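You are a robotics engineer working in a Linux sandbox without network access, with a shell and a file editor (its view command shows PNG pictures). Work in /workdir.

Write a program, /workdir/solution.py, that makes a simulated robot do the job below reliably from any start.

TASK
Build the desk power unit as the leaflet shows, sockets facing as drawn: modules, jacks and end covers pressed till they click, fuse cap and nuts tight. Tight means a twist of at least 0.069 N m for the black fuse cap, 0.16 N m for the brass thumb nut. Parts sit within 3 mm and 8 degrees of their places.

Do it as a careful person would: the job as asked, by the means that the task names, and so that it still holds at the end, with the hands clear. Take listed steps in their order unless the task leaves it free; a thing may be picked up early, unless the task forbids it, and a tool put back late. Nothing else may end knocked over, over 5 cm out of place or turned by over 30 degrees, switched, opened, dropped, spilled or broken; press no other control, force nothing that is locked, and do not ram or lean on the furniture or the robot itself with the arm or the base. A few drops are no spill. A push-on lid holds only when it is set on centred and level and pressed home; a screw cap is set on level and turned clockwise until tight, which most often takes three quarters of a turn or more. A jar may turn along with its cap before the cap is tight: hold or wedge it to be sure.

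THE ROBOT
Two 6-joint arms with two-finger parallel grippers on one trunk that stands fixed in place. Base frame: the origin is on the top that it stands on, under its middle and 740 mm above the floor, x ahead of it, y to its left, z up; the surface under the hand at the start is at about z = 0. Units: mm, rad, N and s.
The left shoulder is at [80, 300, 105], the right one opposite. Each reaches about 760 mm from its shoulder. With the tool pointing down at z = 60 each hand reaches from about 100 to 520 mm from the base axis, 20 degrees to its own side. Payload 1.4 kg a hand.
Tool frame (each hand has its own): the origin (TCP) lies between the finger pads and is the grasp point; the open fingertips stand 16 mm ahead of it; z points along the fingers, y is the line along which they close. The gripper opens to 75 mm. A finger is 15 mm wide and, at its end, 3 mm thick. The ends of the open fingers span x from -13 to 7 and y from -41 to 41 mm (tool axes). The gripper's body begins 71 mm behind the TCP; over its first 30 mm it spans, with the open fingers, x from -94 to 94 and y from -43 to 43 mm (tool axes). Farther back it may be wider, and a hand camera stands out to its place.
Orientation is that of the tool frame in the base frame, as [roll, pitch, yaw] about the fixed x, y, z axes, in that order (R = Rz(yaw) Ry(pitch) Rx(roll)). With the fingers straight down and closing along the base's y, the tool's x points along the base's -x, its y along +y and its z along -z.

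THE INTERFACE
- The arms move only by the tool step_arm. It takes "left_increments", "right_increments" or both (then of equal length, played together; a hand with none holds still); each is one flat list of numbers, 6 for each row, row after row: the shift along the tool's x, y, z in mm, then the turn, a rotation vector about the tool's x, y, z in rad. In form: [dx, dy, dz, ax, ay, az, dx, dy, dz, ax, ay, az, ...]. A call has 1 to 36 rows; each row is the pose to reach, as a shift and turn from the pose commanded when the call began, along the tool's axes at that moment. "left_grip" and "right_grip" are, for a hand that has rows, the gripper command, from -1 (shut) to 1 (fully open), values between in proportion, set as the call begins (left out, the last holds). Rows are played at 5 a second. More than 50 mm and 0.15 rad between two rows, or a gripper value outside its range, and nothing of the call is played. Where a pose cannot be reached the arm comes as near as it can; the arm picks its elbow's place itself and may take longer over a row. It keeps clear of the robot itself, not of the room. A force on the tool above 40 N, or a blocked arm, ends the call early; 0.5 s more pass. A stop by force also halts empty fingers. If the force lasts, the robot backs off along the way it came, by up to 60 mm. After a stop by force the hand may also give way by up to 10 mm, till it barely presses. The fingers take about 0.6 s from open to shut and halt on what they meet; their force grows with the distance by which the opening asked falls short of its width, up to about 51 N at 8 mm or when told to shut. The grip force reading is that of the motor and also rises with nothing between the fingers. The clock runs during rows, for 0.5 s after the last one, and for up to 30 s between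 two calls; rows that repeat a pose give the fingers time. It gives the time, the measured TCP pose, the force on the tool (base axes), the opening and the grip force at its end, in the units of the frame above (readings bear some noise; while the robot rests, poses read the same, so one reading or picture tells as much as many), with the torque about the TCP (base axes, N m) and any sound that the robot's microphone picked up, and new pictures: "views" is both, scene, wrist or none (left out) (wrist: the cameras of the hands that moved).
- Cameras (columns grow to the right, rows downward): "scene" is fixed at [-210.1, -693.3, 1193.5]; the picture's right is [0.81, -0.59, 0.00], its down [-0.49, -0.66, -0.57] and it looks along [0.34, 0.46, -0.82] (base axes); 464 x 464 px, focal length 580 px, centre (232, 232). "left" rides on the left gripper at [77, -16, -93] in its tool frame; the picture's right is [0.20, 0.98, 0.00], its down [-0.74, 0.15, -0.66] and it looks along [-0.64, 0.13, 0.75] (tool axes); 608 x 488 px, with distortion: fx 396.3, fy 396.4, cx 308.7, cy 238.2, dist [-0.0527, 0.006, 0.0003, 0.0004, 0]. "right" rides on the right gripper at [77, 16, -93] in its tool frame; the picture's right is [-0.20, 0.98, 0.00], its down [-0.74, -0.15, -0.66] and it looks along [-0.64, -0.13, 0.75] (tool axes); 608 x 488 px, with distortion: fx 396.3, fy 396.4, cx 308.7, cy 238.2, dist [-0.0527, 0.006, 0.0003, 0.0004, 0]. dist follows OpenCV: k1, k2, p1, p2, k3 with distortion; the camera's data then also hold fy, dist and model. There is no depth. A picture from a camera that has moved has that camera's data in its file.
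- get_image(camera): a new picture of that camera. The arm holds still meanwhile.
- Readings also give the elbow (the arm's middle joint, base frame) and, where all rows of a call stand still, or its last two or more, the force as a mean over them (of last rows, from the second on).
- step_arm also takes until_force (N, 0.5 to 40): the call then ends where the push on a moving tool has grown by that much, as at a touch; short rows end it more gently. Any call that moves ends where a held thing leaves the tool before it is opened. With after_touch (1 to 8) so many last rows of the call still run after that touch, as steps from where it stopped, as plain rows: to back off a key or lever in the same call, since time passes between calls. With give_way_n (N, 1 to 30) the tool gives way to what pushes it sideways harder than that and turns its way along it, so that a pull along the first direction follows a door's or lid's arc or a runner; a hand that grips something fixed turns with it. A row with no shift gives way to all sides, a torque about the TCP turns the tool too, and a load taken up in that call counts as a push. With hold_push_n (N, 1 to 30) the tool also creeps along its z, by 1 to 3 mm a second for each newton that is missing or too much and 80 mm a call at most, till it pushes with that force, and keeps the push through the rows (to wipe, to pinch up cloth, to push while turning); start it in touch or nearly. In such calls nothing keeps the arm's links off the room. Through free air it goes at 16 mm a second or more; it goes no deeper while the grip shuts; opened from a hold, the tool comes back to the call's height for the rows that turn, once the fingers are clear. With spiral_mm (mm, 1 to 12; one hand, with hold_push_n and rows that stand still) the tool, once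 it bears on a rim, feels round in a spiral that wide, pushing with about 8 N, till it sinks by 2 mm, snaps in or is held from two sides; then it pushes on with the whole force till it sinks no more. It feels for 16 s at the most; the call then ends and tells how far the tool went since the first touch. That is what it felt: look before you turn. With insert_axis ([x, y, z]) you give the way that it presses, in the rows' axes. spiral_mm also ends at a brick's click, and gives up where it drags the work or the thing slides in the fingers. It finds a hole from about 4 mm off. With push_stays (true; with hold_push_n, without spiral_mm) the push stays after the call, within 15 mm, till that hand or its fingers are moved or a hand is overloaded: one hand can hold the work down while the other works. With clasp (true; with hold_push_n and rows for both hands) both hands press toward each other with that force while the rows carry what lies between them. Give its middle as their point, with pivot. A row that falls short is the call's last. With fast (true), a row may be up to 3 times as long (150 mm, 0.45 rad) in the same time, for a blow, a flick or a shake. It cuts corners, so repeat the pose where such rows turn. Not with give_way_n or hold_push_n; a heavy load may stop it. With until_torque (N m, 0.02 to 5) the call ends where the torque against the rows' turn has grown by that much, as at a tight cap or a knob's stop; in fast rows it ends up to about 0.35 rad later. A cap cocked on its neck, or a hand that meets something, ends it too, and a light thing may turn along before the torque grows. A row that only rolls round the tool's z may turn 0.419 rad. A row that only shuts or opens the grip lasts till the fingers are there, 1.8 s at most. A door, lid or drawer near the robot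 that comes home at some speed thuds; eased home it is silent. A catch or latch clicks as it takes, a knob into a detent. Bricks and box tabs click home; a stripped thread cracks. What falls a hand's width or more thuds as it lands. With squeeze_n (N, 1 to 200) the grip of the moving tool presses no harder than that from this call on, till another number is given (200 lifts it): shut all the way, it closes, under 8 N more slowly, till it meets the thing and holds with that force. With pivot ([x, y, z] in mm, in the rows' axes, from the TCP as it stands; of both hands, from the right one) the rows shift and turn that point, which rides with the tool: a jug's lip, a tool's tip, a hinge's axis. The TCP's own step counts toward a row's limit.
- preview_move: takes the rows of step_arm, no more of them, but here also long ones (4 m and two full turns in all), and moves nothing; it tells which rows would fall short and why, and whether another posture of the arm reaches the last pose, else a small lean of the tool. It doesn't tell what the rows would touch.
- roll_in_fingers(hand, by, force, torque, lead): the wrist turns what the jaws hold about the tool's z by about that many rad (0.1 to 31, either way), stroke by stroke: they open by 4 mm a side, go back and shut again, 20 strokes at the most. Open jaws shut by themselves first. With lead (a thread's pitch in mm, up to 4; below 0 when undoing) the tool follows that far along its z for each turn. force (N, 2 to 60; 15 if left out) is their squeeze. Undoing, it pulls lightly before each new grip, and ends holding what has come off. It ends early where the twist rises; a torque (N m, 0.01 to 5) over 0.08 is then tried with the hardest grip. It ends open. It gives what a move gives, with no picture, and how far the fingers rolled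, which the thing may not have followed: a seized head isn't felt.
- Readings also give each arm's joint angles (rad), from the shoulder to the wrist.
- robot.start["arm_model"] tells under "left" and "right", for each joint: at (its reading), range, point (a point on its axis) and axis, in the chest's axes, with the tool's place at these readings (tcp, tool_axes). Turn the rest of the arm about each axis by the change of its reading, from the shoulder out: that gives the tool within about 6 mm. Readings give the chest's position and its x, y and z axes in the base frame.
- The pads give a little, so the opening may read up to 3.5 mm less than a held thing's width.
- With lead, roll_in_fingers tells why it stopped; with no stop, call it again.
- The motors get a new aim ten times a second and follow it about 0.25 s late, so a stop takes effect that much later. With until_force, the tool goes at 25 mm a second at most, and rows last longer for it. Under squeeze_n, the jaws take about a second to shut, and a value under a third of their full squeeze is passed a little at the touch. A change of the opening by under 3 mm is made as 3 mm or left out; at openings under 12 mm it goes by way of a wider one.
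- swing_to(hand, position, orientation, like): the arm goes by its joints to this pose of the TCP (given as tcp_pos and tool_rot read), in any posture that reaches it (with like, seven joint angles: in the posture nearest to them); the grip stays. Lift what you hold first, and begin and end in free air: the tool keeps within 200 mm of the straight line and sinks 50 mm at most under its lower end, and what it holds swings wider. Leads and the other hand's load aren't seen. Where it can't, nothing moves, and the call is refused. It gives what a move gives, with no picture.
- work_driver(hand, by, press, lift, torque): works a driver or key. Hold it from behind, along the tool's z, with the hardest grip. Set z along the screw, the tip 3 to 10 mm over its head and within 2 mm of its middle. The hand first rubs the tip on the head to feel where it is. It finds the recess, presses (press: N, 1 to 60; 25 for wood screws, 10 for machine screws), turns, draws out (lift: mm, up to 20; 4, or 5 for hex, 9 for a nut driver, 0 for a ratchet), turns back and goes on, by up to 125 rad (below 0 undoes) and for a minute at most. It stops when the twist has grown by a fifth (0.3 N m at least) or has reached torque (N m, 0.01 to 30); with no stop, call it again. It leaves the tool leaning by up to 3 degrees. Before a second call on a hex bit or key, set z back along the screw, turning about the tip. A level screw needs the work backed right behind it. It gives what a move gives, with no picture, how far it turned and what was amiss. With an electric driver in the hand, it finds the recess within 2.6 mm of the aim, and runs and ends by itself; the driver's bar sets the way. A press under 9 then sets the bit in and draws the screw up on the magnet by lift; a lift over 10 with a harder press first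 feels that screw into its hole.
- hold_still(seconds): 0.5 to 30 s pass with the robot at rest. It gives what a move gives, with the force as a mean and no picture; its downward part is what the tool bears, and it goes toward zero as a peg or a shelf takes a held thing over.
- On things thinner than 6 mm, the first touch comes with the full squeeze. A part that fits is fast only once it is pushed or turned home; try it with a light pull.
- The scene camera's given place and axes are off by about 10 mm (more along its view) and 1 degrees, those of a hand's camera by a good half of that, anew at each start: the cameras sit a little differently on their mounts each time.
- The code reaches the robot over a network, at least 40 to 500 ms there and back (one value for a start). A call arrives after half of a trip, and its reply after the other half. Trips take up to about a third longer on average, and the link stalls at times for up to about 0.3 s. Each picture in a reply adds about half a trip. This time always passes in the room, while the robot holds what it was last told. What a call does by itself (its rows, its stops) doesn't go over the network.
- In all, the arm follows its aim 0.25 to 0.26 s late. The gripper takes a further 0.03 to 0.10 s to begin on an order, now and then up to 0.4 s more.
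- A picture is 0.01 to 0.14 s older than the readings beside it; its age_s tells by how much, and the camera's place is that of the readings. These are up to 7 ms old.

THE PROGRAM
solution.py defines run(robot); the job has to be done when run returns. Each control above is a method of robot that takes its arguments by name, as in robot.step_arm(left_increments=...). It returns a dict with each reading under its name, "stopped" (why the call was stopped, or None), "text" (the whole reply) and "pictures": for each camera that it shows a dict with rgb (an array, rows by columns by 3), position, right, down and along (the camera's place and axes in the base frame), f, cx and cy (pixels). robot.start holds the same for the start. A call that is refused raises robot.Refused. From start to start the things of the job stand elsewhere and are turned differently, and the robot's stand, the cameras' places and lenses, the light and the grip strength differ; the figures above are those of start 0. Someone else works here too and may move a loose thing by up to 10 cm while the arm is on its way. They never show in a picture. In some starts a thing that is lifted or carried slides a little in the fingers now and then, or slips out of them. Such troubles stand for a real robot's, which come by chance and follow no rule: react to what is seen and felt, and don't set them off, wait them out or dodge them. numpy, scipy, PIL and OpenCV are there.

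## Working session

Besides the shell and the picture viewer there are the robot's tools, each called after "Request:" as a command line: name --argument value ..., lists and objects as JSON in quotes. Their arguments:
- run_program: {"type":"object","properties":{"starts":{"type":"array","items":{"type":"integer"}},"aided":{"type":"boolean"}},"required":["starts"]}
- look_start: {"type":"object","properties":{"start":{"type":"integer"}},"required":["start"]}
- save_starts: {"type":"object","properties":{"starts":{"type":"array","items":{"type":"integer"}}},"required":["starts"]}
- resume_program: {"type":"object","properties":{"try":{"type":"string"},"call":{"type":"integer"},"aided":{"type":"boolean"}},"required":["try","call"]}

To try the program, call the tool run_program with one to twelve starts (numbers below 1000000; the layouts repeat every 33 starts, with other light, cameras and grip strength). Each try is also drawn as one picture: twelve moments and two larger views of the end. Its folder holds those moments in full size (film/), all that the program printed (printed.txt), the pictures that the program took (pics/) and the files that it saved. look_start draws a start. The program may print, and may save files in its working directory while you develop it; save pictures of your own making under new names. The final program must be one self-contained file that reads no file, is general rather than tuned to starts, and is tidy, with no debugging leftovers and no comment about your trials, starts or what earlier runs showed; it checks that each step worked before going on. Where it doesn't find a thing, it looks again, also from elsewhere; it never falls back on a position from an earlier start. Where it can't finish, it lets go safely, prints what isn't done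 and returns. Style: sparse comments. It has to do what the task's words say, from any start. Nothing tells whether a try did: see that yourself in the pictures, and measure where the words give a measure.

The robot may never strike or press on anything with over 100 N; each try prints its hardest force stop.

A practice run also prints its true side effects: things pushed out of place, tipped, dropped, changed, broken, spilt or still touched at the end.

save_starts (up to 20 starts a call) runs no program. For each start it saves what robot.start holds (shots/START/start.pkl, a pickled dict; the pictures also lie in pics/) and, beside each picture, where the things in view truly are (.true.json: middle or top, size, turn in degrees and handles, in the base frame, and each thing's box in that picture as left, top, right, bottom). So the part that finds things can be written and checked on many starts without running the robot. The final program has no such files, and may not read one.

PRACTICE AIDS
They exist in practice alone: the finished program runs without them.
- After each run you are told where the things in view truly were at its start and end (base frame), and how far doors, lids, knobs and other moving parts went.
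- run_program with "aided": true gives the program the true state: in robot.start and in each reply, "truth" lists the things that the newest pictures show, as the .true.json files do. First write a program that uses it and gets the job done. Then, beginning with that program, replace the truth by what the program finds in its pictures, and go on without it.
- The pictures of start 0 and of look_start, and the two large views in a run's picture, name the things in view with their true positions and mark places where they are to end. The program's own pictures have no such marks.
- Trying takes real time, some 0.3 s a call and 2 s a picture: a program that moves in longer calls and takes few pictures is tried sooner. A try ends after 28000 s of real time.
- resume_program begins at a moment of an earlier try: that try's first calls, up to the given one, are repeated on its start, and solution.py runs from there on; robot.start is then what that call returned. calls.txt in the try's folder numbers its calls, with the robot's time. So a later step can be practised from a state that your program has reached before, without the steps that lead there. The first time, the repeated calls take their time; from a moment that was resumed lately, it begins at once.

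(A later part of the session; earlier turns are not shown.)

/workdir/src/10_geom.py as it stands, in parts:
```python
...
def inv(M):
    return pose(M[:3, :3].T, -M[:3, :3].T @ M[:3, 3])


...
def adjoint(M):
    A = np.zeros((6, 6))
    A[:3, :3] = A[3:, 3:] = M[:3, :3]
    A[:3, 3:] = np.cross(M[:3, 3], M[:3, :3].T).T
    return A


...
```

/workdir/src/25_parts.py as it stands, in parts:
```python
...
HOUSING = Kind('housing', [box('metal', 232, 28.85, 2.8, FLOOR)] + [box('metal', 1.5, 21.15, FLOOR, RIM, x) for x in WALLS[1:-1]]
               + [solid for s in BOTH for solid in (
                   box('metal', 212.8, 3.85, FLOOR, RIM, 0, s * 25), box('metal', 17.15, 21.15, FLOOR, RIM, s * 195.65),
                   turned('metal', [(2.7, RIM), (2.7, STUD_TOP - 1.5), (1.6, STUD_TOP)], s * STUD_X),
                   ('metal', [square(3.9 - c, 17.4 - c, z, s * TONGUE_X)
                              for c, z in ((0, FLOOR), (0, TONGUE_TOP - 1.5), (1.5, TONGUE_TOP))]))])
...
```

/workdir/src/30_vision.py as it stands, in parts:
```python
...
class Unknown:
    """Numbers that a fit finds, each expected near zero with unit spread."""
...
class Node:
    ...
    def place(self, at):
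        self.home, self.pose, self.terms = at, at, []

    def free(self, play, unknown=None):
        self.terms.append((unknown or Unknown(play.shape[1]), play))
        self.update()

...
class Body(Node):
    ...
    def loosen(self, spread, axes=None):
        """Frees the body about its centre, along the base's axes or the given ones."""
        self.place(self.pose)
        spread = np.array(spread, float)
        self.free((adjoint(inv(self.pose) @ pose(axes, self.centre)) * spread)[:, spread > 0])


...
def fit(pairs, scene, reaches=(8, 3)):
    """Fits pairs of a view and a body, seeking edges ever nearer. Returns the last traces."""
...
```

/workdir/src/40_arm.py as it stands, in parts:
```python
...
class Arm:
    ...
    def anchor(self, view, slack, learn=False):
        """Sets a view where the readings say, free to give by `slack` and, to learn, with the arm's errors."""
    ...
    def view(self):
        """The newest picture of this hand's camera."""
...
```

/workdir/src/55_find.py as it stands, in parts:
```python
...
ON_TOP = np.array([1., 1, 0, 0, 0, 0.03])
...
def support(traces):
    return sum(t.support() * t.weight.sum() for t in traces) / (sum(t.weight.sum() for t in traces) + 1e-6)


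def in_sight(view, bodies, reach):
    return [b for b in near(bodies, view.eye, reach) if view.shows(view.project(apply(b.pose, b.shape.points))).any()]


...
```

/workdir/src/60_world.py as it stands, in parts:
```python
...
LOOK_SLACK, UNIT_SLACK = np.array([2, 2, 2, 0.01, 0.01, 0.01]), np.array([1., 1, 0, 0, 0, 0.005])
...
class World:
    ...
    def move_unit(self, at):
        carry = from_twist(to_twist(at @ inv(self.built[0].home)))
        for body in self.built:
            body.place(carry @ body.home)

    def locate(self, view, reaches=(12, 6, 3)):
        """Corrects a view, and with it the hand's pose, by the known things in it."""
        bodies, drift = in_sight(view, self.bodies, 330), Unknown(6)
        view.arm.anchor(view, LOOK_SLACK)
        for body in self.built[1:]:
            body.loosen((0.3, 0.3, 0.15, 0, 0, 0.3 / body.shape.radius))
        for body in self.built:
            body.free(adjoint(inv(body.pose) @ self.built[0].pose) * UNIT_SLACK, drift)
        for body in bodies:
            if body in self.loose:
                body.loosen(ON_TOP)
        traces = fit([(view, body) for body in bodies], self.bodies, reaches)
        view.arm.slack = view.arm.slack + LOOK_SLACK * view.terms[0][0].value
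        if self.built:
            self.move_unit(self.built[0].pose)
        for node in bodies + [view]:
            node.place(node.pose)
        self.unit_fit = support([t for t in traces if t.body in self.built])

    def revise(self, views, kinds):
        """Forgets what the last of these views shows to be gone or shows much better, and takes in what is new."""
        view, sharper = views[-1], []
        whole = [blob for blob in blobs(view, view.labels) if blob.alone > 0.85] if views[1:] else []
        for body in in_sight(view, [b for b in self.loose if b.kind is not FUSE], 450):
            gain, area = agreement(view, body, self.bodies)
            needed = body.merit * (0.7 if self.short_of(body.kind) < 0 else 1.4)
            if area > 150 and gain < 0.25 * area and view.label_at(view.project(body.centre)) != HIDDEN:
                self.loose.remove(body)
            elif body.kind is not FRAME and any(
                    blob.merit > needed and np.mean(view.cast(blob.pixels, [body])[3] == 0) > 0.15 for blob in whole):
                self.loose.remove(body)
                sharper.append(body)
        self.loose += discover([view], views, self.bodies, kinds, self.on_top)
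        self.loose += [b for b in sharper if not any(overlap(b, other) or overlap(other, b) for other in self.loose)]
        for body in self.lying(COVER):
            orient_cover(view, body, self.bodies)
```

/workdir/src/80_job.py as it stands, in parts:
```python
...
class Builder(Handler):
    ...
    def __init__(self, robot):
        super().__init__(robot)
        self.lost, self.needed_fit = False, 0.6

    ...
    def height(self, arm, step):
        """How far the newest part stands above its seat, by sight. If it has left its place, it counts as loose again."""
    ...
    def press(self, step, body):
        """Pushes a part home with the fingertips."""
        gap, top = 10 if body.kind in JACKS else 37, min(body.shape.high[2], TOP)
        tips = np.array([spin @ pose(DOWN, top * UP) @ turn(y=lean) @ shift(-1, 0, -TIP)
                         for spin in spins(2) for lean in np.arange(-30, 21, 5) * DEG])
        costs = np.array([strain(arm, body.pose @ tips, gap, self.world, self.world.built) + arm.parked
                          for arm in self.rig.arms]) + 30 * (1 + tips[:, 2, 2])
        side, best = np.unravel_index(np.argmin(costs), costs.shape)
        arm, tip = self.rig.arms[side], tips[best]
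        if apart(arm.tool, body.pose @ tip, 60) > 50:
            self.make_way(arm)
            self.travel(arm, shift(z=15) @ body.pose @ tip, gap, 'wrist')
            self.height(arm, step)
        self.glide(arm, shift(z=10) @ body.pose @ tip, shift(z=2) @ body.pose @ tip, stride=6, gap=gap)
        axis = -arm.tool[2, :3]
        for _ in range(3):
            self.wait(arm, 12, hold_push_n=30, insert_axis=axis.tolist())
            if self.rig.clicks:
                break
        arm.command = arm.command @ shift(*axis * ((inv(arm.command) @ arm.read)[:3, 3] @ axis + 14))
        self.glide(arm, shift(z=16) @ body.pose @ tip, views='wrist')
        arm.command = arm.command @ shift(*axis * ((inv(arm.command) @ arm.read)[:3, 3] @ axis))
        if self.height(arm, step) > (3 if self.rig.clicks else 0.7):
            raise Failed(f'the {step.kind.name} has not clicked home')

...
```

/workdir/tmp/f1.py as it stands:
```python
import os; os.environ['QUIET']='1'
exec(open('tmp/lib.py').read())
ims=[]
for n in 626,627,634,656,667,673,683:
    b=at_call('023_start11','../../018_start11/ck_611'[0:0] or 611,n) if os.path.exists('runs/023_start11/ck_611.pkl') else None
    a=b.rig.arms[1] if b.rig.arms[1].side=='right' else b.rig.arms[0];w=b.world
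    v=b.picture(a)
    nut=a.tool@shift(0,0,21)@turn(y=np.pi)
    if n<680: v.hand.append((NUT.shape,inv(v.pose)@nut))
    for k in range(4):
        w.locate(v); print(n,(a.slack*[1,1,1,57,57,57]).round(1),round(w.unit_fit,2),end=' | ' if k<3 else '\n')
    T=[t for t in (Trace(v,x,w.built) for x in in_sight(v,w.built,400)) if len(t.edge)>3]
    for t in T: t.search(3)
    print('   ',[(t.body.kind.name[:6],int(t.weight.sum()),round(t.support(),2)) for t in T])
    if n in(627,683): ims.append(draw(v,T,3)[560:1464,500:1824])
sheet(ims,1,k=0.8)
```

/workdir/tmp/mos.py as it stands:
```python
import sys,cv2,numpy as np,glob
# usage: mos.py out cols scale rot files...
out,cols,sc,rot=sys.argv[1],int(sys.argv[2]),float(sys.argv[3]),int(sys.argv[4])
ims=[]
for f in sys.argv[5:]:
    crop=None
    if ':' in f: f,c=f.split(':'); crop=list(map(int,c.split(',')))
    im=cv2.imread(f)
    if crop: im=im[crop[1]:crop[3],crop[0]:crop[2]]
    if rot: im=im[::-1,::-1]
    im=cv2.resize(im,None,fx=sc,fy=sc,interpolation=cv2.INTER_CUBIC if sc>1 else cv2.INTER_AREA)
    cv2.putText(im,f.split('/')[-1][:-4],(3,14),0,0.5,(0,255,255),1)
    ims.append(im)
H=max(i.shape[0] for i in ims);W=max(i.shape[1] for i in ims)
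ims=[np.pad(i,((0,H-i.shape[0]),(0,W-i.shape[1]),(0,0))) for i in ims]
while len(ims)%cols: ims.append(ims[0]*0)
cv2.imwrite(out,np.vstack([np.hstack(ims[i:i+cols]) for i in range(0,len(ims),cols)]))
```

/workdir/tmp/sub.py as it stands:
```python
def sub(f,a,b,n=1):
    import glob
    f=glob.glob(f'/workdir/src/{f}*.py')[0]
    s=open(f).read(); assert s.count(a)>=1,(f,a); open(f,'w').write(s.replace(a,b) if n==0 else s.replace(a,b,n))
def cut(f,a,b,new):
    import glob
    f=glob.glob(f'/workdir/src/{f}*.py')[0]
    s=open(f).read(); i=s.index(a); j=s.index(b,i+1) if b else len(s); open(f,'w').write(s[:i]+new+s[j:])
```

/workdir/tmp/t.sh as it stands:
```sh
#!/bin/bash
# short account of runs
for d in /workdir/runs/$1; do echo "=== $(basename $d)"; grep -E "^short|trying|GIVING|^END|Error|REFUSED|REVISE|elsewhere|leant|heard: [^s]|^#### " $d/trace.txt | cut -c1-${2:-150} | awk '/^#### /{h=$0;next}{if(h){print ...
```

View /workdir/runs/024_start11/film.png

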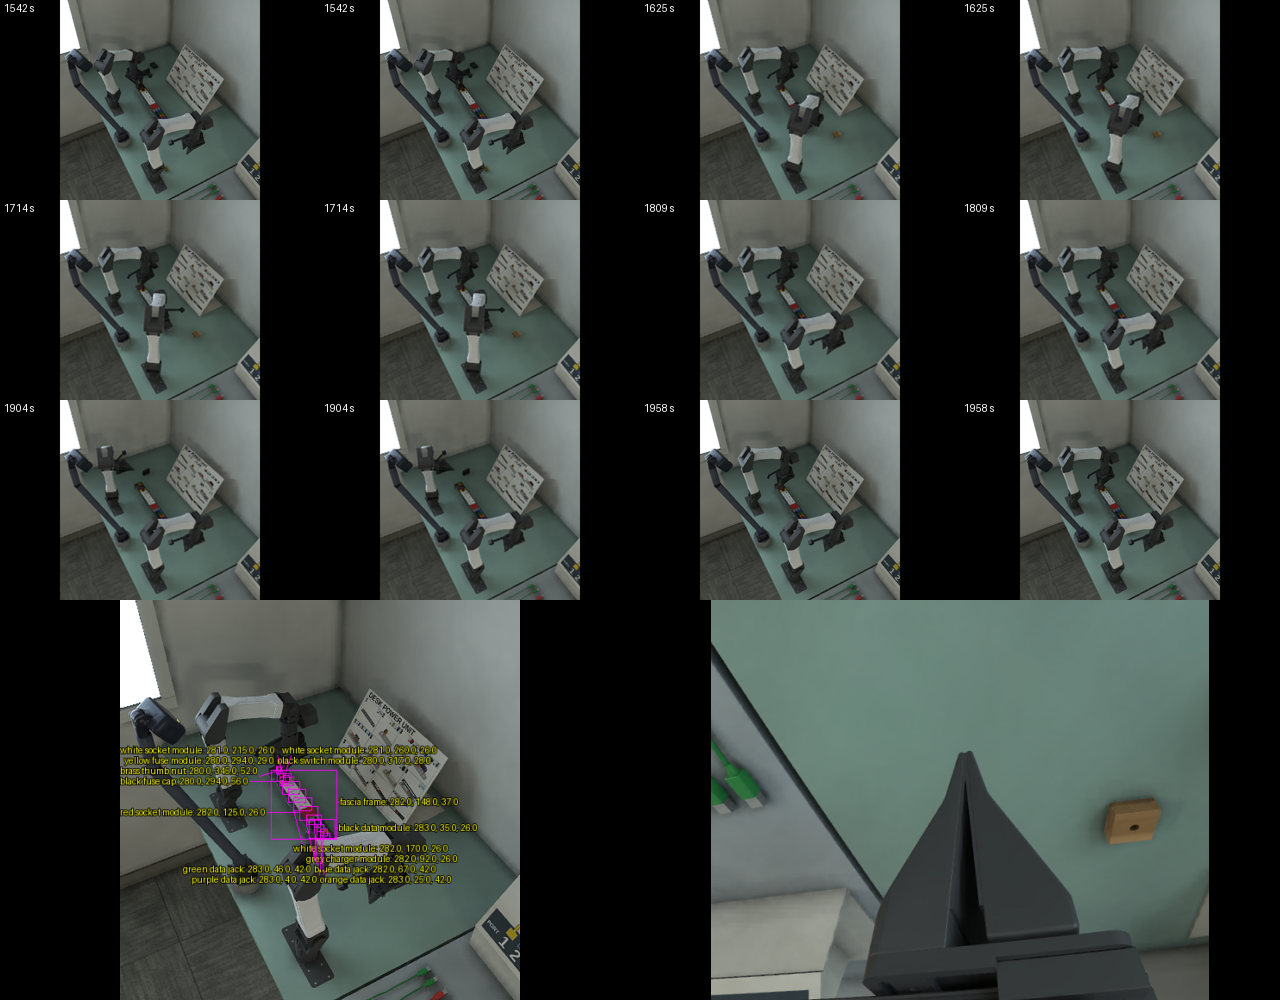

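```bash
cd /workdir && grep -E "^  (699|70[0-9]|71[0-9]|72[0-5]) (look|load|glide|travel)" runs/024_start11/trace.txt | cut -c1-120 | head -48; cd runs/024_start11 && ls v7* | tr '\n' ' ' && python3 ../../tmp/mos.py /workdir/tmp/m.png 2 0.9 0 v700.jpg v701.jpg v712.jpg v725.jpg v735.jpg v744.jpg
```

```text
  699 travel l [282. 378.  94.] miss [-0.6  0.6  0.1]
  699 load gap 0.0 sup 0.95 moved [-0.52  0.18  0.56  0.1   0.96 -0.1 ]
  699 look l slack [-1.  -0.1  1.   0.1  0.1 -0.2] unit 0.72 [283.2 147.4 -89.7]
  700 glide [282.7 372.1  59.3] miss [ 0.3 -0.5  0.9] [-0.2 -0.2 -0.1] F [-0.9, -0.2, 0.6]
  700 load gap 0.0 sup 0.96 moved [ 0.26 -0.    0.13  0.08  1.    0.06]
  700 look l slack [-1.6  0.   0.8 -0.3 -0.1 -0.1] unit 0.77 [283.2 147.4 -89.7]
  701 glide [282.6 372.6  57. ] miss [0.2 0.3 0. ] [-0.2  0.  -0. ] F [-0.3, -0.5, 0.3]
  702 glide [282.5 373.   51.2] miss [0.1 1.  0.7] [-0.1 -0.   0.1] F [-0.5, 0.2, 2.0]
  702 load gap 0.0 sup 0.96 moved [0.   0.1  0.13 0.07 0.42 0.13]
  702 look l slack [-1.2  0.4  0.8 -0.4  0.   0. ] unit 0.52 [283.2 147.4 -89.7]
  704 glide [283.1 372.6 118. ] miss [ 1.   0.  -0.8] [ 0. -0. -0.] F [-0.4, -0.5, -1.6]
  705 load gap 0.0 sup 0.95 moved [-0.41 -0.05 -0.02 -0.08 -1.18 -0.13]
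  706 travel l [282. 376.  95.] miss [-0.5  0.   1.1]
  706 load gap 0.0 sup 0.96 moved [ 0.02 -0.   -0.04 -0.01 -0.07 -0.05]
  706 look l slack [-0.5 -0.2  1.2  0.2  0.4  0.2] unit 0.70 [283.2 147.7 -89.6]
  707 glide [280.9 373.3  59.2] miss [-1.4  0.6  0.6] [-0.1 -0.1 -0.2] F [-0.5, 0.3, 0.7]
  707 load gap 0.0 sup 0.97 moved [ 0.37 -0.03 -0.02  0.07  0.97  0.11]
  707 look l slack [-1.4 -0.2  1.2 -0.   0.6 -0.1] unit 0.68 [283.2 147.7 -89.6]
  708 glide [282.2 373.1  58.2] miss [-0.1  0.2 -0.4] [-0.4  0.3 -0.2] F [1.7, 2.2, 1.0]
  708 load gap 0.0 sup 0.97 moved [ 0.11 -0.03 -0.03  0.05  0.21  0.06]
  708 look l slack [-1.5  0.   1.2 -0.4  0.4  0. ] unit 0.80 [283.2 147.7 -89.6]
  709 glide [281.7 372.5  56.6] miss [-0.5 -0.1 -0.4] [-0.2  0.4  0.1] F [0.8, 2.0, 0.0]
  710 glide [281.6 372.5  56.5] miss [-0.6 -0.1 -0.5] [ 0.  -0.2  0.1] F [-0.5, 0.5, -0.9]
  711 glide [282.  372.3  57.1] miss [-0.2 -0.3  0.1] [ 0.  -0.2 -0. ] F [-0.9, -0.3, -1.1]
  712 glide [282.4 372.7  51.8] miss [0.2 0.4 1.2] [ 0.  -0.1 -0. ] F [-0.2, 0.5, 0.3]
  712 load gap 0.0 sup 0.95 moved [-0.01  0.07  0.06  0.07  0.2   0.06]
  712 look l slack [-1.1 -0.1  1.2 -0.4  0.2  0.1] unit 0.81 [283.2 147.7 -89.6]
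  713 glide [282.8 372.9  45.9] miss [0.5 0.6 0.5] [ 0.2 -0.1 -0.1] F [1.6, 0.0, 1.7]
  715 glide [283.7 373.9  69.8] miss [ 0.8  0.7 -1. ] [ 0.1 -0.1  0.1] F [0.6, -0.9, -1.9]
  716 glide [282.  371.5  63.5] miss [0.2 0.3 1. ] [ 0.   0.1 -0.2] F [-3.7, -0.2, -1.6]
  718 glide [282.8 371.4  81.2] miss [1.  0.2 4.7] [-0.1  0.  -0.2] F [-1.0, -0.2, -1.7]
  720 glide [283.2 371.  101.8] miss [0.6 0.2 0.1] [-0.   0.1 -0. ] F [-1.1, 0.1, -1.2]
  721 travel l [367. 349. 135.] miss [-0.6  0.3 -0.2]
  722 travel r [325. -88. 173.] miss [-0.  -0.8 -1.3]
  723 travel l [260. 406. 168.] miss [-0.3 -0.1  0.3]
  724 travel r [ 261. -299.  120.] miss [0.5 0.6 0.3]
  725 travel l [281. 370.  77.] miss [ 0.5 -1.1  1.5]
v700.jpg v702.jpg v705.jpg v706.jpg v707.jpg v708.jpg v712.jpg v715.jpg v725.jpg v728.jpg v729.jpg v732.jpg v733.jpg v734.jpg v735.jpg v738.jpg v741.jpg v744.jpg [ WARN:0@0.015] global loadsave.cpp:275 findDecoder imread_('v701.jpg'): can't open/read file: check file path/integrity
Traceback (most recent call last):
  File "/workdir/runs/024_start11/../../tmp/mos.py", line 11, in <module>
    im=cv2.resize(im,None,fx=sc,fy=sc,interpolation=cv2.INTER_CUBIC if sc>1 else cv2.INTER_AREA)
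cv2.error: OpenCV(4.12.0) /io/opencv/modules/imgproc/src/resize.cpp:4208: error: (-215:Assertion failed) !ssize.empty() in function 'resize'
```

View /workdir/tmp/m.png

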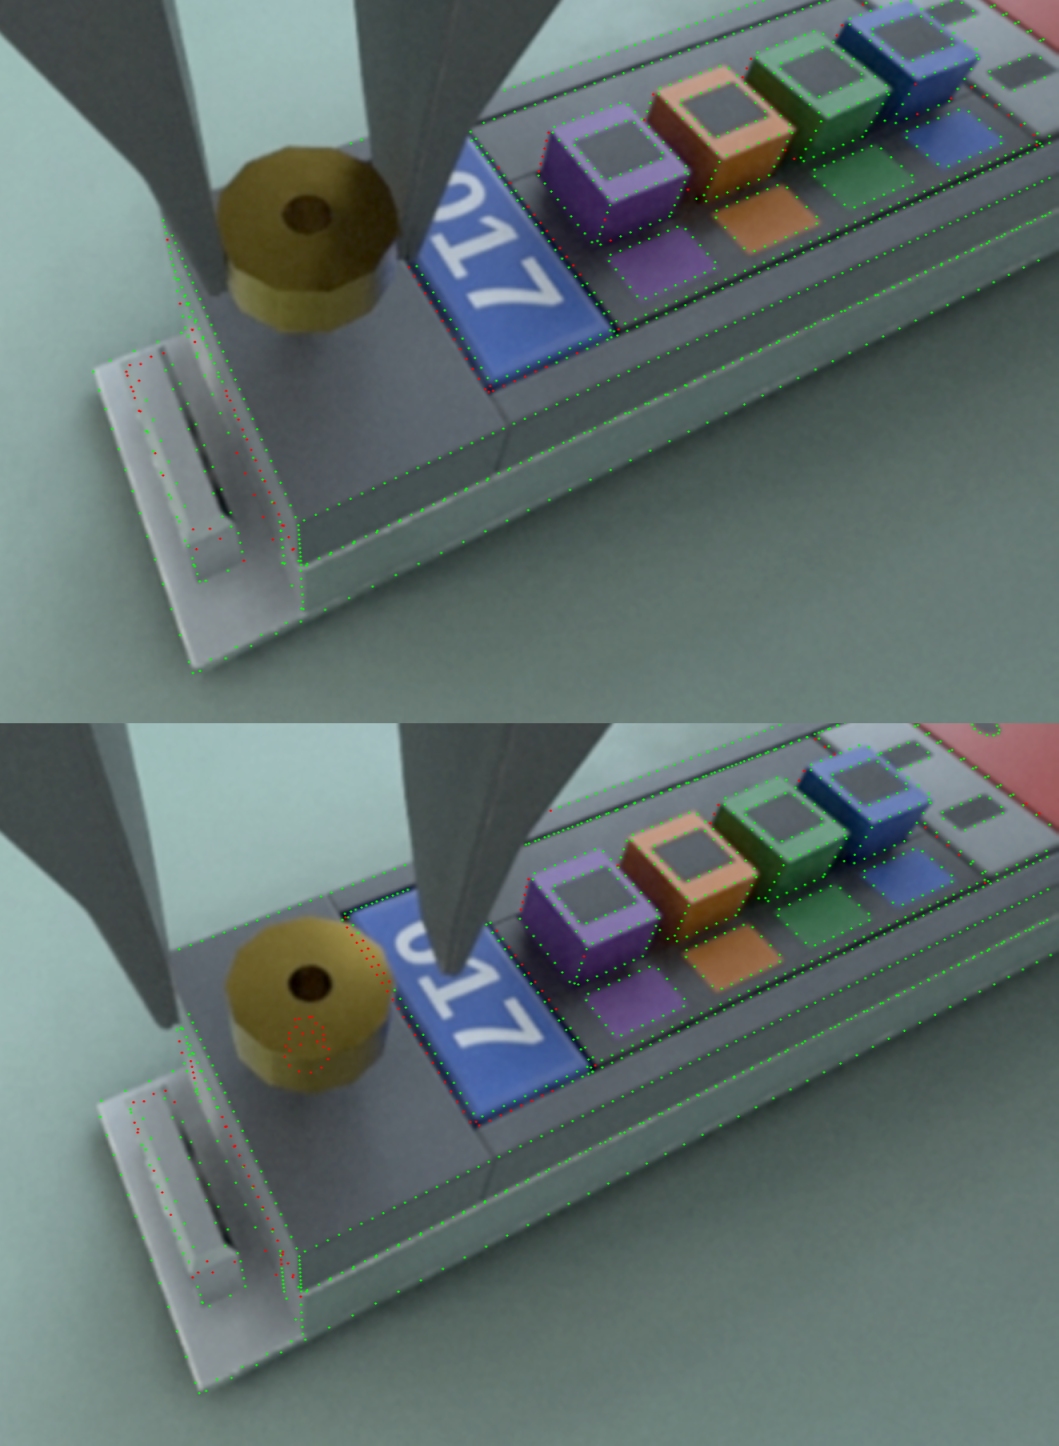

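```bash
cd /workdir/runs/024_start11 && python3 ../../tmp/mos.py /workdir/tmp/m.png 2 0.9 0 v702.jpg v712.jpg v725.jpg v744.jpg
```

```text
(no output)
```

View /workdir/tmp/m.png

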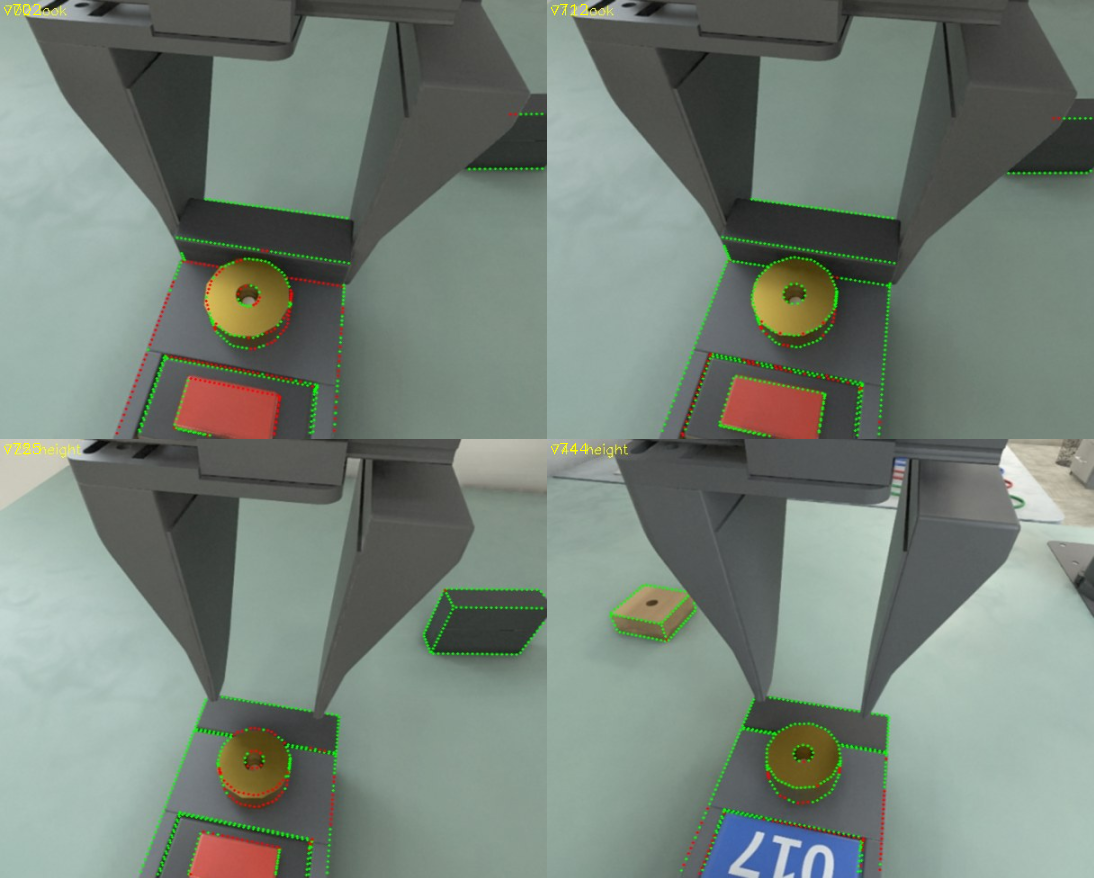

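```bash
cd /workdir && grep -n "locate(" src/[0-9]*.py | cut -c1-110; cat > tmp/e1.py <<'EOF'
from sub import *
cut('60',"    def locate(","    def revise(",'''    def locate(self, view):
        """Corrects a view, and with it the hand's pose, by the known things in it."""
        shown, nodes, tries = in_sight(view, self.bodies, 330), self.bodies + [view], []
        for reaches in (12, 6, 3), (4, 3):
            view.arm.anchor(view, LOOK_SLACK)
            drift = Unknown(6)
            for body in self.bodies:
                body.place(body.home)
                if body in shown and body.kind is not HOUSING:
                    body.loosen(ON_TOP if body in self.loose else (0.3, 0.3, 0.15, 0, 0, 0.3 / body.shape.radius))
                if body in self.built:
                    body.free(adjoint(inv(body.home) @ self.built[0].home) * UNIT_SLACK, drift)
            traces = fit([(view, body) for body in shown], self.bodies, reaches)
            tries.append((support(traces), support([t for t in traces if t.body in self.built]),
                          LOOK_SLACK * view.terms[0][0].value, [node.pose for node in nodes]))
            if tries[-1][0] > 0.8:
                break
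        _, self.unit_fit, slack, poses = max(tries, key=lambda found: found[0])
        view.arm.slack = view.arm.slack + slack
        if self.built:
            self.move_unit(poses[0])
        for node, at in zip(nodes, poses):
            if node not in self.built:
                node.place(at)

''')
sub('60',"        for reaches in (12, 6, 3), (4, 3):","        for node in nodes:\n            node.place(node.pose)\n        for reaches in (12, 6, 3), (4, 3):")
sub('80',"False, 0.6","False, 0.55"); sub('80',"[], 0.6","[], 0.55")
sub('80',"""        if self.height(arm, step) > (3 if self.rig.clicks else 0.7):""","""        self.presses += 1
        if self.height(arm, step) > (3 if self.rig.clicks else 0.7) or not self.rig.clicks and self.presses < 3:""")
sub('80',"self.lost, self.needed_fit = False, 0.55","self.lost, self.needed_fit, self.presses = False, 0., 0")
sub('80',"self.used, self.needed_fit = [], 0.55","self.used, self.needed_fit, self.presses = [], 0.55, 0")
EOF
cd tmp && python3 e1.py && cd .. && python3 tmp/f1.py | grep -v housin | cut -c1-100; ./mk x7
```

```text
src/60_world.py:118:    def locate(self, view, reaches=(12, 6, 3)):
src/65_moves.py:160:            world.locate(views[-1])
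src/75_hands.py:39:        self.world.locate(view)
src/75_hands.py:99:        world.locate(views[-1])
src/80_job.py:116:        world.locate(view)
626 [-0.4  0.  -0.4 -0.  -0.3  0.1] 0.89 | 626 [-0.4  0.  -0.4 -0.1 -0.3  0.1] 0.89 | 626 [-0.4  0.1
627 [-0.6 -0.1 -0.3 -0.  -0.2 -0.1] 0.9 | 627 [-0.6 -0.1 -0.3 -0.  -0.2 -0.1] 0.9 | 627 [-0.5 -0.  -
634 [ 2.   0.6 -0.9 -0.1  0.1  0.1] 0.88 | 634 [ 2.   0.7 -0.9 -0.1  0.1  0.1] 0.9 | 634 [ 2.   0.7 
656 [ 2.8  0.3 -5.8  0.6  0.4  0.2] 0.89 | 656 [ 2.7  0.3 -5.9  0.6  0.4  0.2] 0.89 | 656 [ 2.7  0.3
667 [ 2.5  0.6 -3.8  0.2  0.3  0.3] 0.88 | 667 [ 2.5  0.6 -3.8  0.2  0.4  0.3] 0.88 | 667 [ 2.5  0.6
673 [ 1.8  0.8  0.5  0.2 -0.5  0. ] 0.92 | 673 [ 2.2  0.9  0.5  0.2 -0.6  0.1] 0.92 | 673 [ 2.3  1. 
683 [ 0.6  0.1 -0.  -0.  -0.2  0.1] 0.89 | 683 [ 0.6  0.1 -0.  -0.  -0.3  0.2] 0.89 | 683 [ 0.6  0.1
```

Request:
run_program --starts '[132,101,104,108,116,127]'

```text
start 132: the program ran to its end; ended at 2209 s after 729 calls; force stops 0; side effects: none; picture: runs/025_start132/film.png
truly, at the start (base frame, mm): cartridge fuse middle [472.0, -238.0, 21.0], turned -91.0 degrees; fascia frame middle [376.0, 0.0, 9.0], turned -91.0 degrees; black switch module middle [479.0, 264.0, 11.0], turned -90.0 degrees; white socket module middle [253.0, 318.0, 20.0], turned -103.0 degrees; white socket module middle [358.0, 303.0, 20.0], turned -104.0 degrees; white socket module middle [345.0, 383.0, 20.0], turned -95.0 degrees; red socket module middle [474.0, 52.0, 20.0], turned -62.0 degrees; grey charger module middle [289.0, 504.0, 11.0], turned 1.0 degrees; black data module middle [315.0, -392.0, 20.0], turned -72.0 degrees; blue number module middle [624.0, -284.0, 11.0], turned 178.0 degrees; blue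 data jack middle [291.0, -300.0, 7.0], turned -26.0 degrees; green data jack middle [236.0, -412.0, 7.0], turned 172.0 degrees; orange data jack middle [419.0, -474.0, 7.0], turned 120.0 degrees; purple data jack middle [387.0, -279.0, 7.0], turned 28.0 degrees; black fuse cap middle [476.0, -430.0, 10.0], turned -59.0 degrees; brass thumb nut middle [546.0, -319.0, 7.0], turned -98.0 degrees
truly, at the end (base frame, mm): fascia frame middle [283.0, -3.0, 37.0], turned -90.0 degrees; black switch module middle [282.0, 167.0, 28.0], turned -90.0 degrees; yellow fuse module middle [282.0, 144.0, 29.0], turned -91.0 degrees; white socket module middle [283.0, 66.0, 26.0], turned -90.0 degrees; white socket module middle [283.0, 21.0, 26.0], turned -90.0 degrees; white socket module middle [283.0, 111.0, 26.0], turned -90.0 degrees; red socket module middle [283.0, -24.0, 26.0], turned -90.0 degrees; grey charger module middle [283.0, -58.0, 26.0], turned 90.0 degrees; black data module middle [283.0, -115.0, 26.0], turned -90.0 degrees; blue number module middle [284.0, -171.0, 26.0], turned -89.0 degrees; blue data jack middle [283.0, -83.0, 42.0], turned -90.0 degrees; green data jack middle [283.0, -104.0, 42.0], turned -90.0 degrees; orange data jack middle [284.0, -125.0, 42.0], turned -89.0 degrees; purple data jack middle [284.0, -146.0, 42.0], turned -90.0 degrees; black fuse cap middle [282.0, 144.0, 56.0], turned 8.0 degrees; brass thumb nut middle [282.0, 196.0, 52.0], turned -2.0 degrees

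start 101: the program ran to its end; ended at 1985 s after 718 calls; force stops 0; side effects: none; picture: runs/025_start101/film.png
truly, at the start (base frame, mm): cartridge fuse middle [444.0, -178.0, 21.0], turned -97.0 degrees; fascia frame middle [368.0, 42.0, 9.0], turned -91.0 degrees; black switch module middle [568.0, 368.0, 11.0], turned -107.0 degrees; yellow fuse module middle [154.0, 289.0, 23.0], turned -70.0 degrees; white socket module middle [184.0, 432.0, 20.0], turned -93.0 degrees; white socket module middle [392.0, 343.0, 20.0], turned -93.0 degrees; white socket module middle [337.0, 410.0, 20.0], turned -111.0 degrees; red socket module middle [474.0, 222.0, 20.0], turned -64.0 degrees; grey charger module middle [413.0, 581.0, 11.0], turned 148.0 degrees; black data module middle [618.0, -379.0, 20.0], turned 155.0 degrees; blue number module middle [376.0, -267.0, 11.0], turned -87.0 degrees; blue data jack middle [262.0, -390.0, 7.0], turned 108.0 degrees; green data jack middle [284.0, -293.0, 7.0], turned 112.0 degrees; orange data jack middle [518.0, -207.0, 7.0], turned 38.0 degrees; purple data jack middle [354.0, -423.0, 7.0], turned 96.0 degrees; black fuse cap middle [444.0, -343.0, 10.0], turned -98.0 degrees
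truly, at the end (base frame, mm): fascia frame middle [283.0, 49.0, 37.0], turned -90.0 degrees; white socket module middle [283.0, 70.0, 26.0], turned -90.0 degrees; white socket module middle [284.0, 160.0, 26.0], turned -90.0 degrees; white socket module middle [283.0, 115.0, 26.0], turned -91.0 degrees; red socket module middle [283.0, 25.0, 26.0], turned -91.0 degrees; grey charger module middle [283.0, -8.0, 26.0], turned 90.0 degrees; black data module middle [283.0, -64.0, 26.0], turned -90.0 degrees; blue number module middle [283.0, -121.0, 26.0], turned -89.0 degrees; blue data jack middle [283.0, -33.0, 42.0], turned -90.0 degrees; green data jack middle [283.0, -54.0, 42.0], turned -90.0 degrees; orange data jack middle [283.0, -75.0, 42.0], turned -90.0 degrees; purple data jack middle [283.0, -96.0, 42.0], turned -88.0 degrees; black fuse cap middle [284.0, 194.0, 56.0], turned -51.0 degrees; brass thumb nut middle [283.0, -150.0, 52.0], turned -161.0 degrees; black end cover middle [284.0, 271.0, 26.0], turned -90.0 degrees; brass thumb nut middle [284.0, 245.0, 52.0], turned 127.0 degrees

start 104: the program ran to its end; ended at 1493 s after 572 calls; force stops 6, the hardest at 47 N; side effects: none; picture: runs/025_start104/film.png
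truly, at the start (base frame, mm): cartridge fuse middle [526.0, -274.0, 21.0], turned -106.0 degrees; fascia frame middle [454.0, 1.0, 9.0], turned 87.0 degrees; black switch module middle [194.0, 253.0, 22.0], turned -81.0 degrees; yellow fuse module middle [254.0, 328.0, 23.0], turned -78.0 degrees; white socket module middle [382.0, 270.0, 20.0], turned -71.0 degrees; white socket module middle [273.0, 424.0, 20.0], turned -79.0 degrees; red socket module middle [502.0, 274.0, 20.0], turned 21.0 degrees; grey charger module middle [324.0, 511.0, 11.0], turned -9.0 degrees; black data module middle [173.0, -107.0, 20.0], turned -66.0 degrees; blue number module middle [298.0, -288.0, 11.0], turned 155.0 degrees; blue data jack middle [232.0, -308.0, 7.0], turned -94.0 degrees; green data jack middle [383.0, -359.0, 7.0], turned -8.0 degrees; orange data jack middle [223.0, -255.0, 7.0], turned 101.0 degrees; purple data jack middle [360.0, -167.0, 7.0], turned 38.0 degrees; black fuse cap middle [279.0, -378.0, 10.0], turned -142.0 degrees; brass thumb nut middle [355.0, -55.0, 7.0], turned 110.0 degrees
truly, at the end (base frame, mm): fascia frame middle [454.0, 1.0, 9.0], turned 87.0 degrees; black switch module middle [284.0, 167.0, 28.0], turned -91.0 degrees; yellow fuse module middle [284.0, 144.0, 29.0], turned -90.0 degrees; white socket module middle [284.0, 65.0, 26.0], turned -90.0 degrees; white socket module middle [284.0, 20.0, 26.0], turned -91.0 degrees; white socket module middle [284.0, 110.0, 26.0], turned -91.0 degrees; red socket module middle [284.0, -25.0, 26.0], turned -91.0 degrees; black data module middle [284.0, -115.0, 26.0], turned -90.0 degrees; blue number module middle [284.0, -171.0, 26.0], turned 90.0 degrees; purple data jack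 middle [284.0, -147.0, 42.0], turned -88.0 degrees; black fuse cap middle [380.0, 137.0, 11.0], turned 28.0 degrees; black end cover middle [356.0, 413.0, 9.0], turned 180.0 degrees; brass thumb nut middle [520.0, -389.0, 7.0], turned -144.0 degrees; black end cover middle [504.0, 378.0, 9.0], turned -157.0 degrees; drilled wooden block middle [527.0, -273.0, 8.0], turned -106.0 degrees; power unit housing middle [284.0, -2.0, 27.0], turned -90.0 degrees

start 108: the program ran to its end; ended at 2132 s after 610 calls; force stops 0; side effects: none; picture: runs/025_start108/film.png
truly, at the start (base frame, mm): fascia frame middle [292.0, 78.0, 9.0], turned -95.0 degrees; black switch module middle [395.0, 267.0, 11.0], turned -21.0 degrees; yellow fuse module middle [203.0, 462.0, 23.0], turned -83.0 degrees; white socket module middle [124.0, 570.0, 20.0], turned -96.0 degrees; white socket module middle [484.0, 365.0, 20.0], turned -22.0 degrees; white socket module middle [273.0, 347.0, 20.0], turned -104.0 degrees; red socket module middle [365.0, 376.0, 20.0], turned -75.0 degrees; grey charger module middle [393.0, 591.0, 11.0], turned -20.0 degrees; black data module middle [304.0, -411.0, 20.0], turned -134.0 degrees; blue data jack middle [373.0, -251.0, 7.0], turned -13.0 degrees; green data jack middle [70.0, -62.0, 7.0], turned -157.0 degrees; orange data jack middle [-31.0, -120.0, 7.0], turned -162.0 degrees; purple data jack middle [147.0, -344.0, 7.0], turned 136.0 degrees; black fuse cap middle [390.0, -120.0, 10.0], turned 80.0 degrees; brass thumb nut middle [379.0, 115.0, 7.0], turned 141.0 degrees; black end cover middle [400.0, 434.0, 20.0], turned -96.0 degrees
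truly, at the end (base frame, mm): cartridge fuse middle [309.0, -264.0, 21.0], turned -72.0 degrees; fascia frame middle [292.0, 78.0, 9.0], turned -95.0 degrees; black switch module middle [184.0, 267.0, 28.0], turned -91.0 degrees; yellow fuse module middle [184.0, 244.0, 29.0], turned 90.0 degrees; white socket module middle [184.0, 166.0, 26.0], turned -91.0 degrees; white socket module middle [184.0, 121.0, 26.0], turned -91.0 degrees; white socket module middle [184.0, 211.0, 26.0], turned -91.0 degrees; green data jack middle [120.0, 538.0, 7.0], turned 150.0 degrees; orange data jack middle [-31.0, -120.0, 7.0], turned -162.0 degrees; purple data jack middle [147.0, -344.0, 7.0], turned 136.0 degrees; black fuse cap middle [390.0, -120.0, 10.0], turned 80.0 degrees; brass thumb nut middle [379.0, 115.0, 7.0], turned 141.0 degrees; black end cover middle [400.0, 434.0, 20.0], turned -96.0 degrees; brass thumb nut middle [231.0, -248.0, 7.0], turned -90.0 degrees; drilled wooden block middle [309.0, -264.0, 8.0], turned -72.0 degrees; power unit housing middle [184.0, 98.0, 27.0], turned -90.0 degrees

start 116: the program ran to its end; ended at 2492 s after 772 calls; force stops 0; side effects: none; picture: runs/025_start116/film.png
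truly, at the start (base frame, mm): cartridge fuse middle [484.0, -204.0, 21.0], turned -87.0 degrees; fascia frame middle [426.0, 57.0, 9.0], turned -87.0 degrees; black switch module middle [189.0, 293.0, 11.0], turned -160.0 degrees; yellow fuse module middle [189.0, 364.0, 23.0], turned -114.0 degrees; white socket module middle [246.0, 461.0, 20.0], turned -118.0 degrees; white socket module middle [362.0, 346.0, 20.0], turned -83.0 degrees; white socket module middle [359.0, 441.0, 20.0], turned -82.0 degrees; red socket module middle [473.0, 330.0, 20.0], turned -85.0 degrees; grey charger module middle [456.0, 474.0, 20.0], turned -97.0 degrees; black data module middle [516.0, -352.0, 20.0], turned 26.0 degrees; blue number module middle [395.0, -440.0, 11.0], turned -172.0 degrees; blue data jack middle [74.0, -139.0, 7.0], turned 49.0 degrees; green data jack middle [430.0, -238.0, 7.0], turned -151.0 degrees; orange data jack middle [327.0, -306.0, 7.0], turned 172.0 degrees; purple data jack middle [501.0, 66.0, 7.0], turned -13.0 degrees; black fuse cap middle [235.0, -277.0, 10.0], turned -139.0 degrees
truly, at the end (base frame, mm): fascia frame middle [284.0, 48.0, 37.0], turned -90.0 degrees; black switch module middle [283.0, 217.0, 28.0], turned 90.0 degrees; yellow fuse module middle [283.0, 194.0, 29.0], turned 89.0 degrees; white socket module middle [283.0, 71.0, 26.0], turned -90.0 degrees; white socket module middle [283.0, 161.0, 26.0], turned -91.0 degrees; white socket module middle [283.0, 116.0, 26.0], turned -91.0 degrees; red socket module middle [284.0, 26.0, 26.0], turned -90.0 degrees; grey charger module middle [284.0, -8.0, 26.0], turned 89.0 degrees; black data module middle [284.0, -65.0, 26.0], turned -90.0 degrees; blue number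 module middle [284.0, -121.0, 26.0], turned -89.0 degrees; orange data jack middle [284.0, -75.0, 42.0], turned 88.0 degrees; purple data jack middle [284.0, -96.0, 42.0], turned -90.0 degrees; black fuse cap middle [283.0, 194.0, 56.0], turned -66.0 degrees; brass thumb nut middle [283.0, 246.0, 52.0], turned -26.0 degrees; black end cover middle [283.0, 271.0, 26.0], turned -90.0 degrees; brass thumb nut middle [284.0, -149.0, 52.0], turned -13.0 degrees

start 127: the program ran to its end; ended at 2079 s after 674 calls; force stops 0; side effects: none; picture: runs/025_start127/film.png
truly, at the start (base frame, mm): cartridge fuse middle [404.0, -402.0, 21.0], turned -70.0 degrees; fascia frame middle [453.0, -115.0, 9.0], turned -83.0 degrees; black switch module middle [203.0, -173.0, 11.0], turned -180.0 degrees; yellow fuse module middle [262.0, 285.0, 23.0], turned -93.0 degrees; white socket module middle [194.0, 353.0, 20.0], turned -63.0 degrees; white socket module middle [358.0, 154.0, 20.0], turned -167.0 degrees; white socket module middle [245.0, 170.0, 20.0], turned -90.0 degrees; red socket module middle [502.0, 175.0, 20.0], turned 135.0 degrees; grey charger module middle [319.0, 354.0, 11.0], turned 118.0 degrees; black data module middle [328.0, -409.0, 20.0], turned -92.0 degrees; blue number module middle [537.0, -462.0, 11.0], turned -40.0 degrees; blue data jack middle [402.0, -558.0, 7.0], turned 81.0 degrees; green data jack middle [447.0, -529.0, 7.0], turned 83.0 degrees; orange data jack middle [162.0, -272.0, 7.0], turned -150.0 degrees; purple data jack middle [612.0, -357.0, 7.0], turned -105.0 degrees; black fuse cap middle [57.0, -505.0, 10.0], turned -167.0 degrees
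truly, at the end (base frame, mm): fascia frame middle [283.0, -103.0, 37.0], turned -90.0 degrees; black switch module middle [283.0, 67.0, 28.0], turned -90.0 degrees; yellow fuse module middle [283.0, 44.0, 29.0], turned -91.0 degrees; white socket module middle [283.0, -80.0, 26.0], turned -90.0 degrees; white socket module middle [283.0, -35.0, 26.0], turned -90.0 degrees; white socket module middle [283.0, 10.0, 26.0], turned -90.0 degrees; red socket module middle [283.0, -125.0, 26.0], turned -89.0 degrees; grey charger module middle [283.0, -158.0, 26.0], turned 91.0 degrees; black data module middle [283.0, -214.0, 26.0], turned -90.0 degrees; blue number module middle [283.0, -271.0, 26.0], turned 90.0 degrees; blue data jack middle [283.0, -183.0, 42.0], turned -89.0 degrees; green data jack middle [283.0, -204.0, 42.0], turned 89.0 degrees; orange data jack middle [283.0, -225.0, 42.0], turned 90.0 degrees; purple data jack middle [283.0, -246.0, 42.0], turned 91.0 degrees; black fuse cap middle [283.0, 44.0, 56.0], turned 117.0 degrees; brass thumb nut middle [283.0, 95.0, 52.0], turned 97.0 degrees
```

```bash
cd /workdir; tmp/t.sh '025*' 120 | grep -v REVISE | awk '/^#### /{h=$0;next}{if(h){print h;h=""};print}'
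```

```text
=== 025_start101
short []
#### STEP 18 end cover
trying again: the end cover has shifted in the fingers
trying again: stopped in row 1 (left hand): the held thing left the tool; the commanded pose is now the measured one
#### STEP 19 end cover
END built 20 t=1984.8
=== 025_start104
short []
#### STEP 2 white socket
trying again: the white socket is not in the fingers as it should be
#### STEP 9 blue jack
trying again: stopped in row 9 (right hand): the held thing left the tool; the commanded pose is now the measured one
#### STEP 14 fuse cap
trying again: the fuse cap is not in its place
trying again: stopped in row 2 (left hand): the force on the tool passed its limit at 44 N (the readings are from after 
trying again: stopped in row 5 (left hand): the force on the tool passed its limit at 44 N (the readings are from after 
trying again: stopped in row 2 (left hand): the force on the tool passed its limit at 47 N (the readings are from after 
trying again: stopped in row 3 (left hand): the force on the tool passed its limit at 45 N (the readings are from after 
trying again: stopped in row 3 (left hand): the force on the tool passed its limit at 46 N (the readings are from after 
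trying again: the housing is not where it was
trying again: the left hand fell short
trying again: stopped in row 4 (left hand): the force on the tool passed its limit at 46 N (the readings are from after 
   [560] the left forearm leant on something, up to 33 N | stopped in row 34 (left hand): the arm was blocked (forearm o
trying again: stopped in row 34 (left hand): the arm was blocked (forearm on something outside); the commanded pose is n
   [563] the left forearm leant on something, up to 40 N | stopped in row 6 (left hand): the arm was blocked (forearm on
   [564] the left forearm leant on something, up to 37 N
trying again: stopped in row 6 (left hand): the arm was blocked (forearm on something outside); the commanded pose is no
   [565] the left forearm leant on something, up to 30 N
   [566] the left forearm leant on something, up to 40 N | stopped in row 2 (left hand): the arm was blocked (forearm on
   [567] the left forearm leant on something, up to 20 N
GIVING UP stopped in row 2 (left hand): the arm was blocked (forearm on something outside); the commanded pose is now th
   [568] the left forearm leant on something, up to 20 N
END built 14 t=1493.4
=== 025_start108
short []
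#### STEP 0 switch module
trying again: the switch module hangs askew
trying again: no hand can bring the switch module to its place
#### STEP 10 green jack
trying again: the green jack could not be taken as it is needed
trying again: the green jack could not be taken as it is needed
trying again: the green jack could not be taken as it is needed
trying again: the green jack could not be taken as it is needed
trying again: the green jack could not be taken as it is needed
trying again: the green jack could not be taken as it is needed
trying again: the green jack could not be taken as it is needed
trying again: the green jack could not be taken as it is needed
trying again: the green jack could not be taken as it is needed
trying again: the green jack could not be taken as it is needed
trying again: the green jack could not be taken as it is needed
GIVING UP the green jack could not be taken as it is needed
END built 10 t=2131.6
=== 025_start116
short []
#### STEP 9 blue jack
   [268] heard: thud | stopped in row 6 (right hand): the held thing left the tool; the commanded pose is now the measur
trying again: stopped in row 6 (right hand): the held thing left the tool; the commanded pose is now the measured one
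#### STEP 19 end cover
END built 20 t=2491.9
=== 025_start127
short []
#### STEP 19 end cover
END built 20 t=2078.4
=== 025_start132
short []
#### STEP 19 end cover
trying again: the left hand fell short
END built 20 t=2209.1
```

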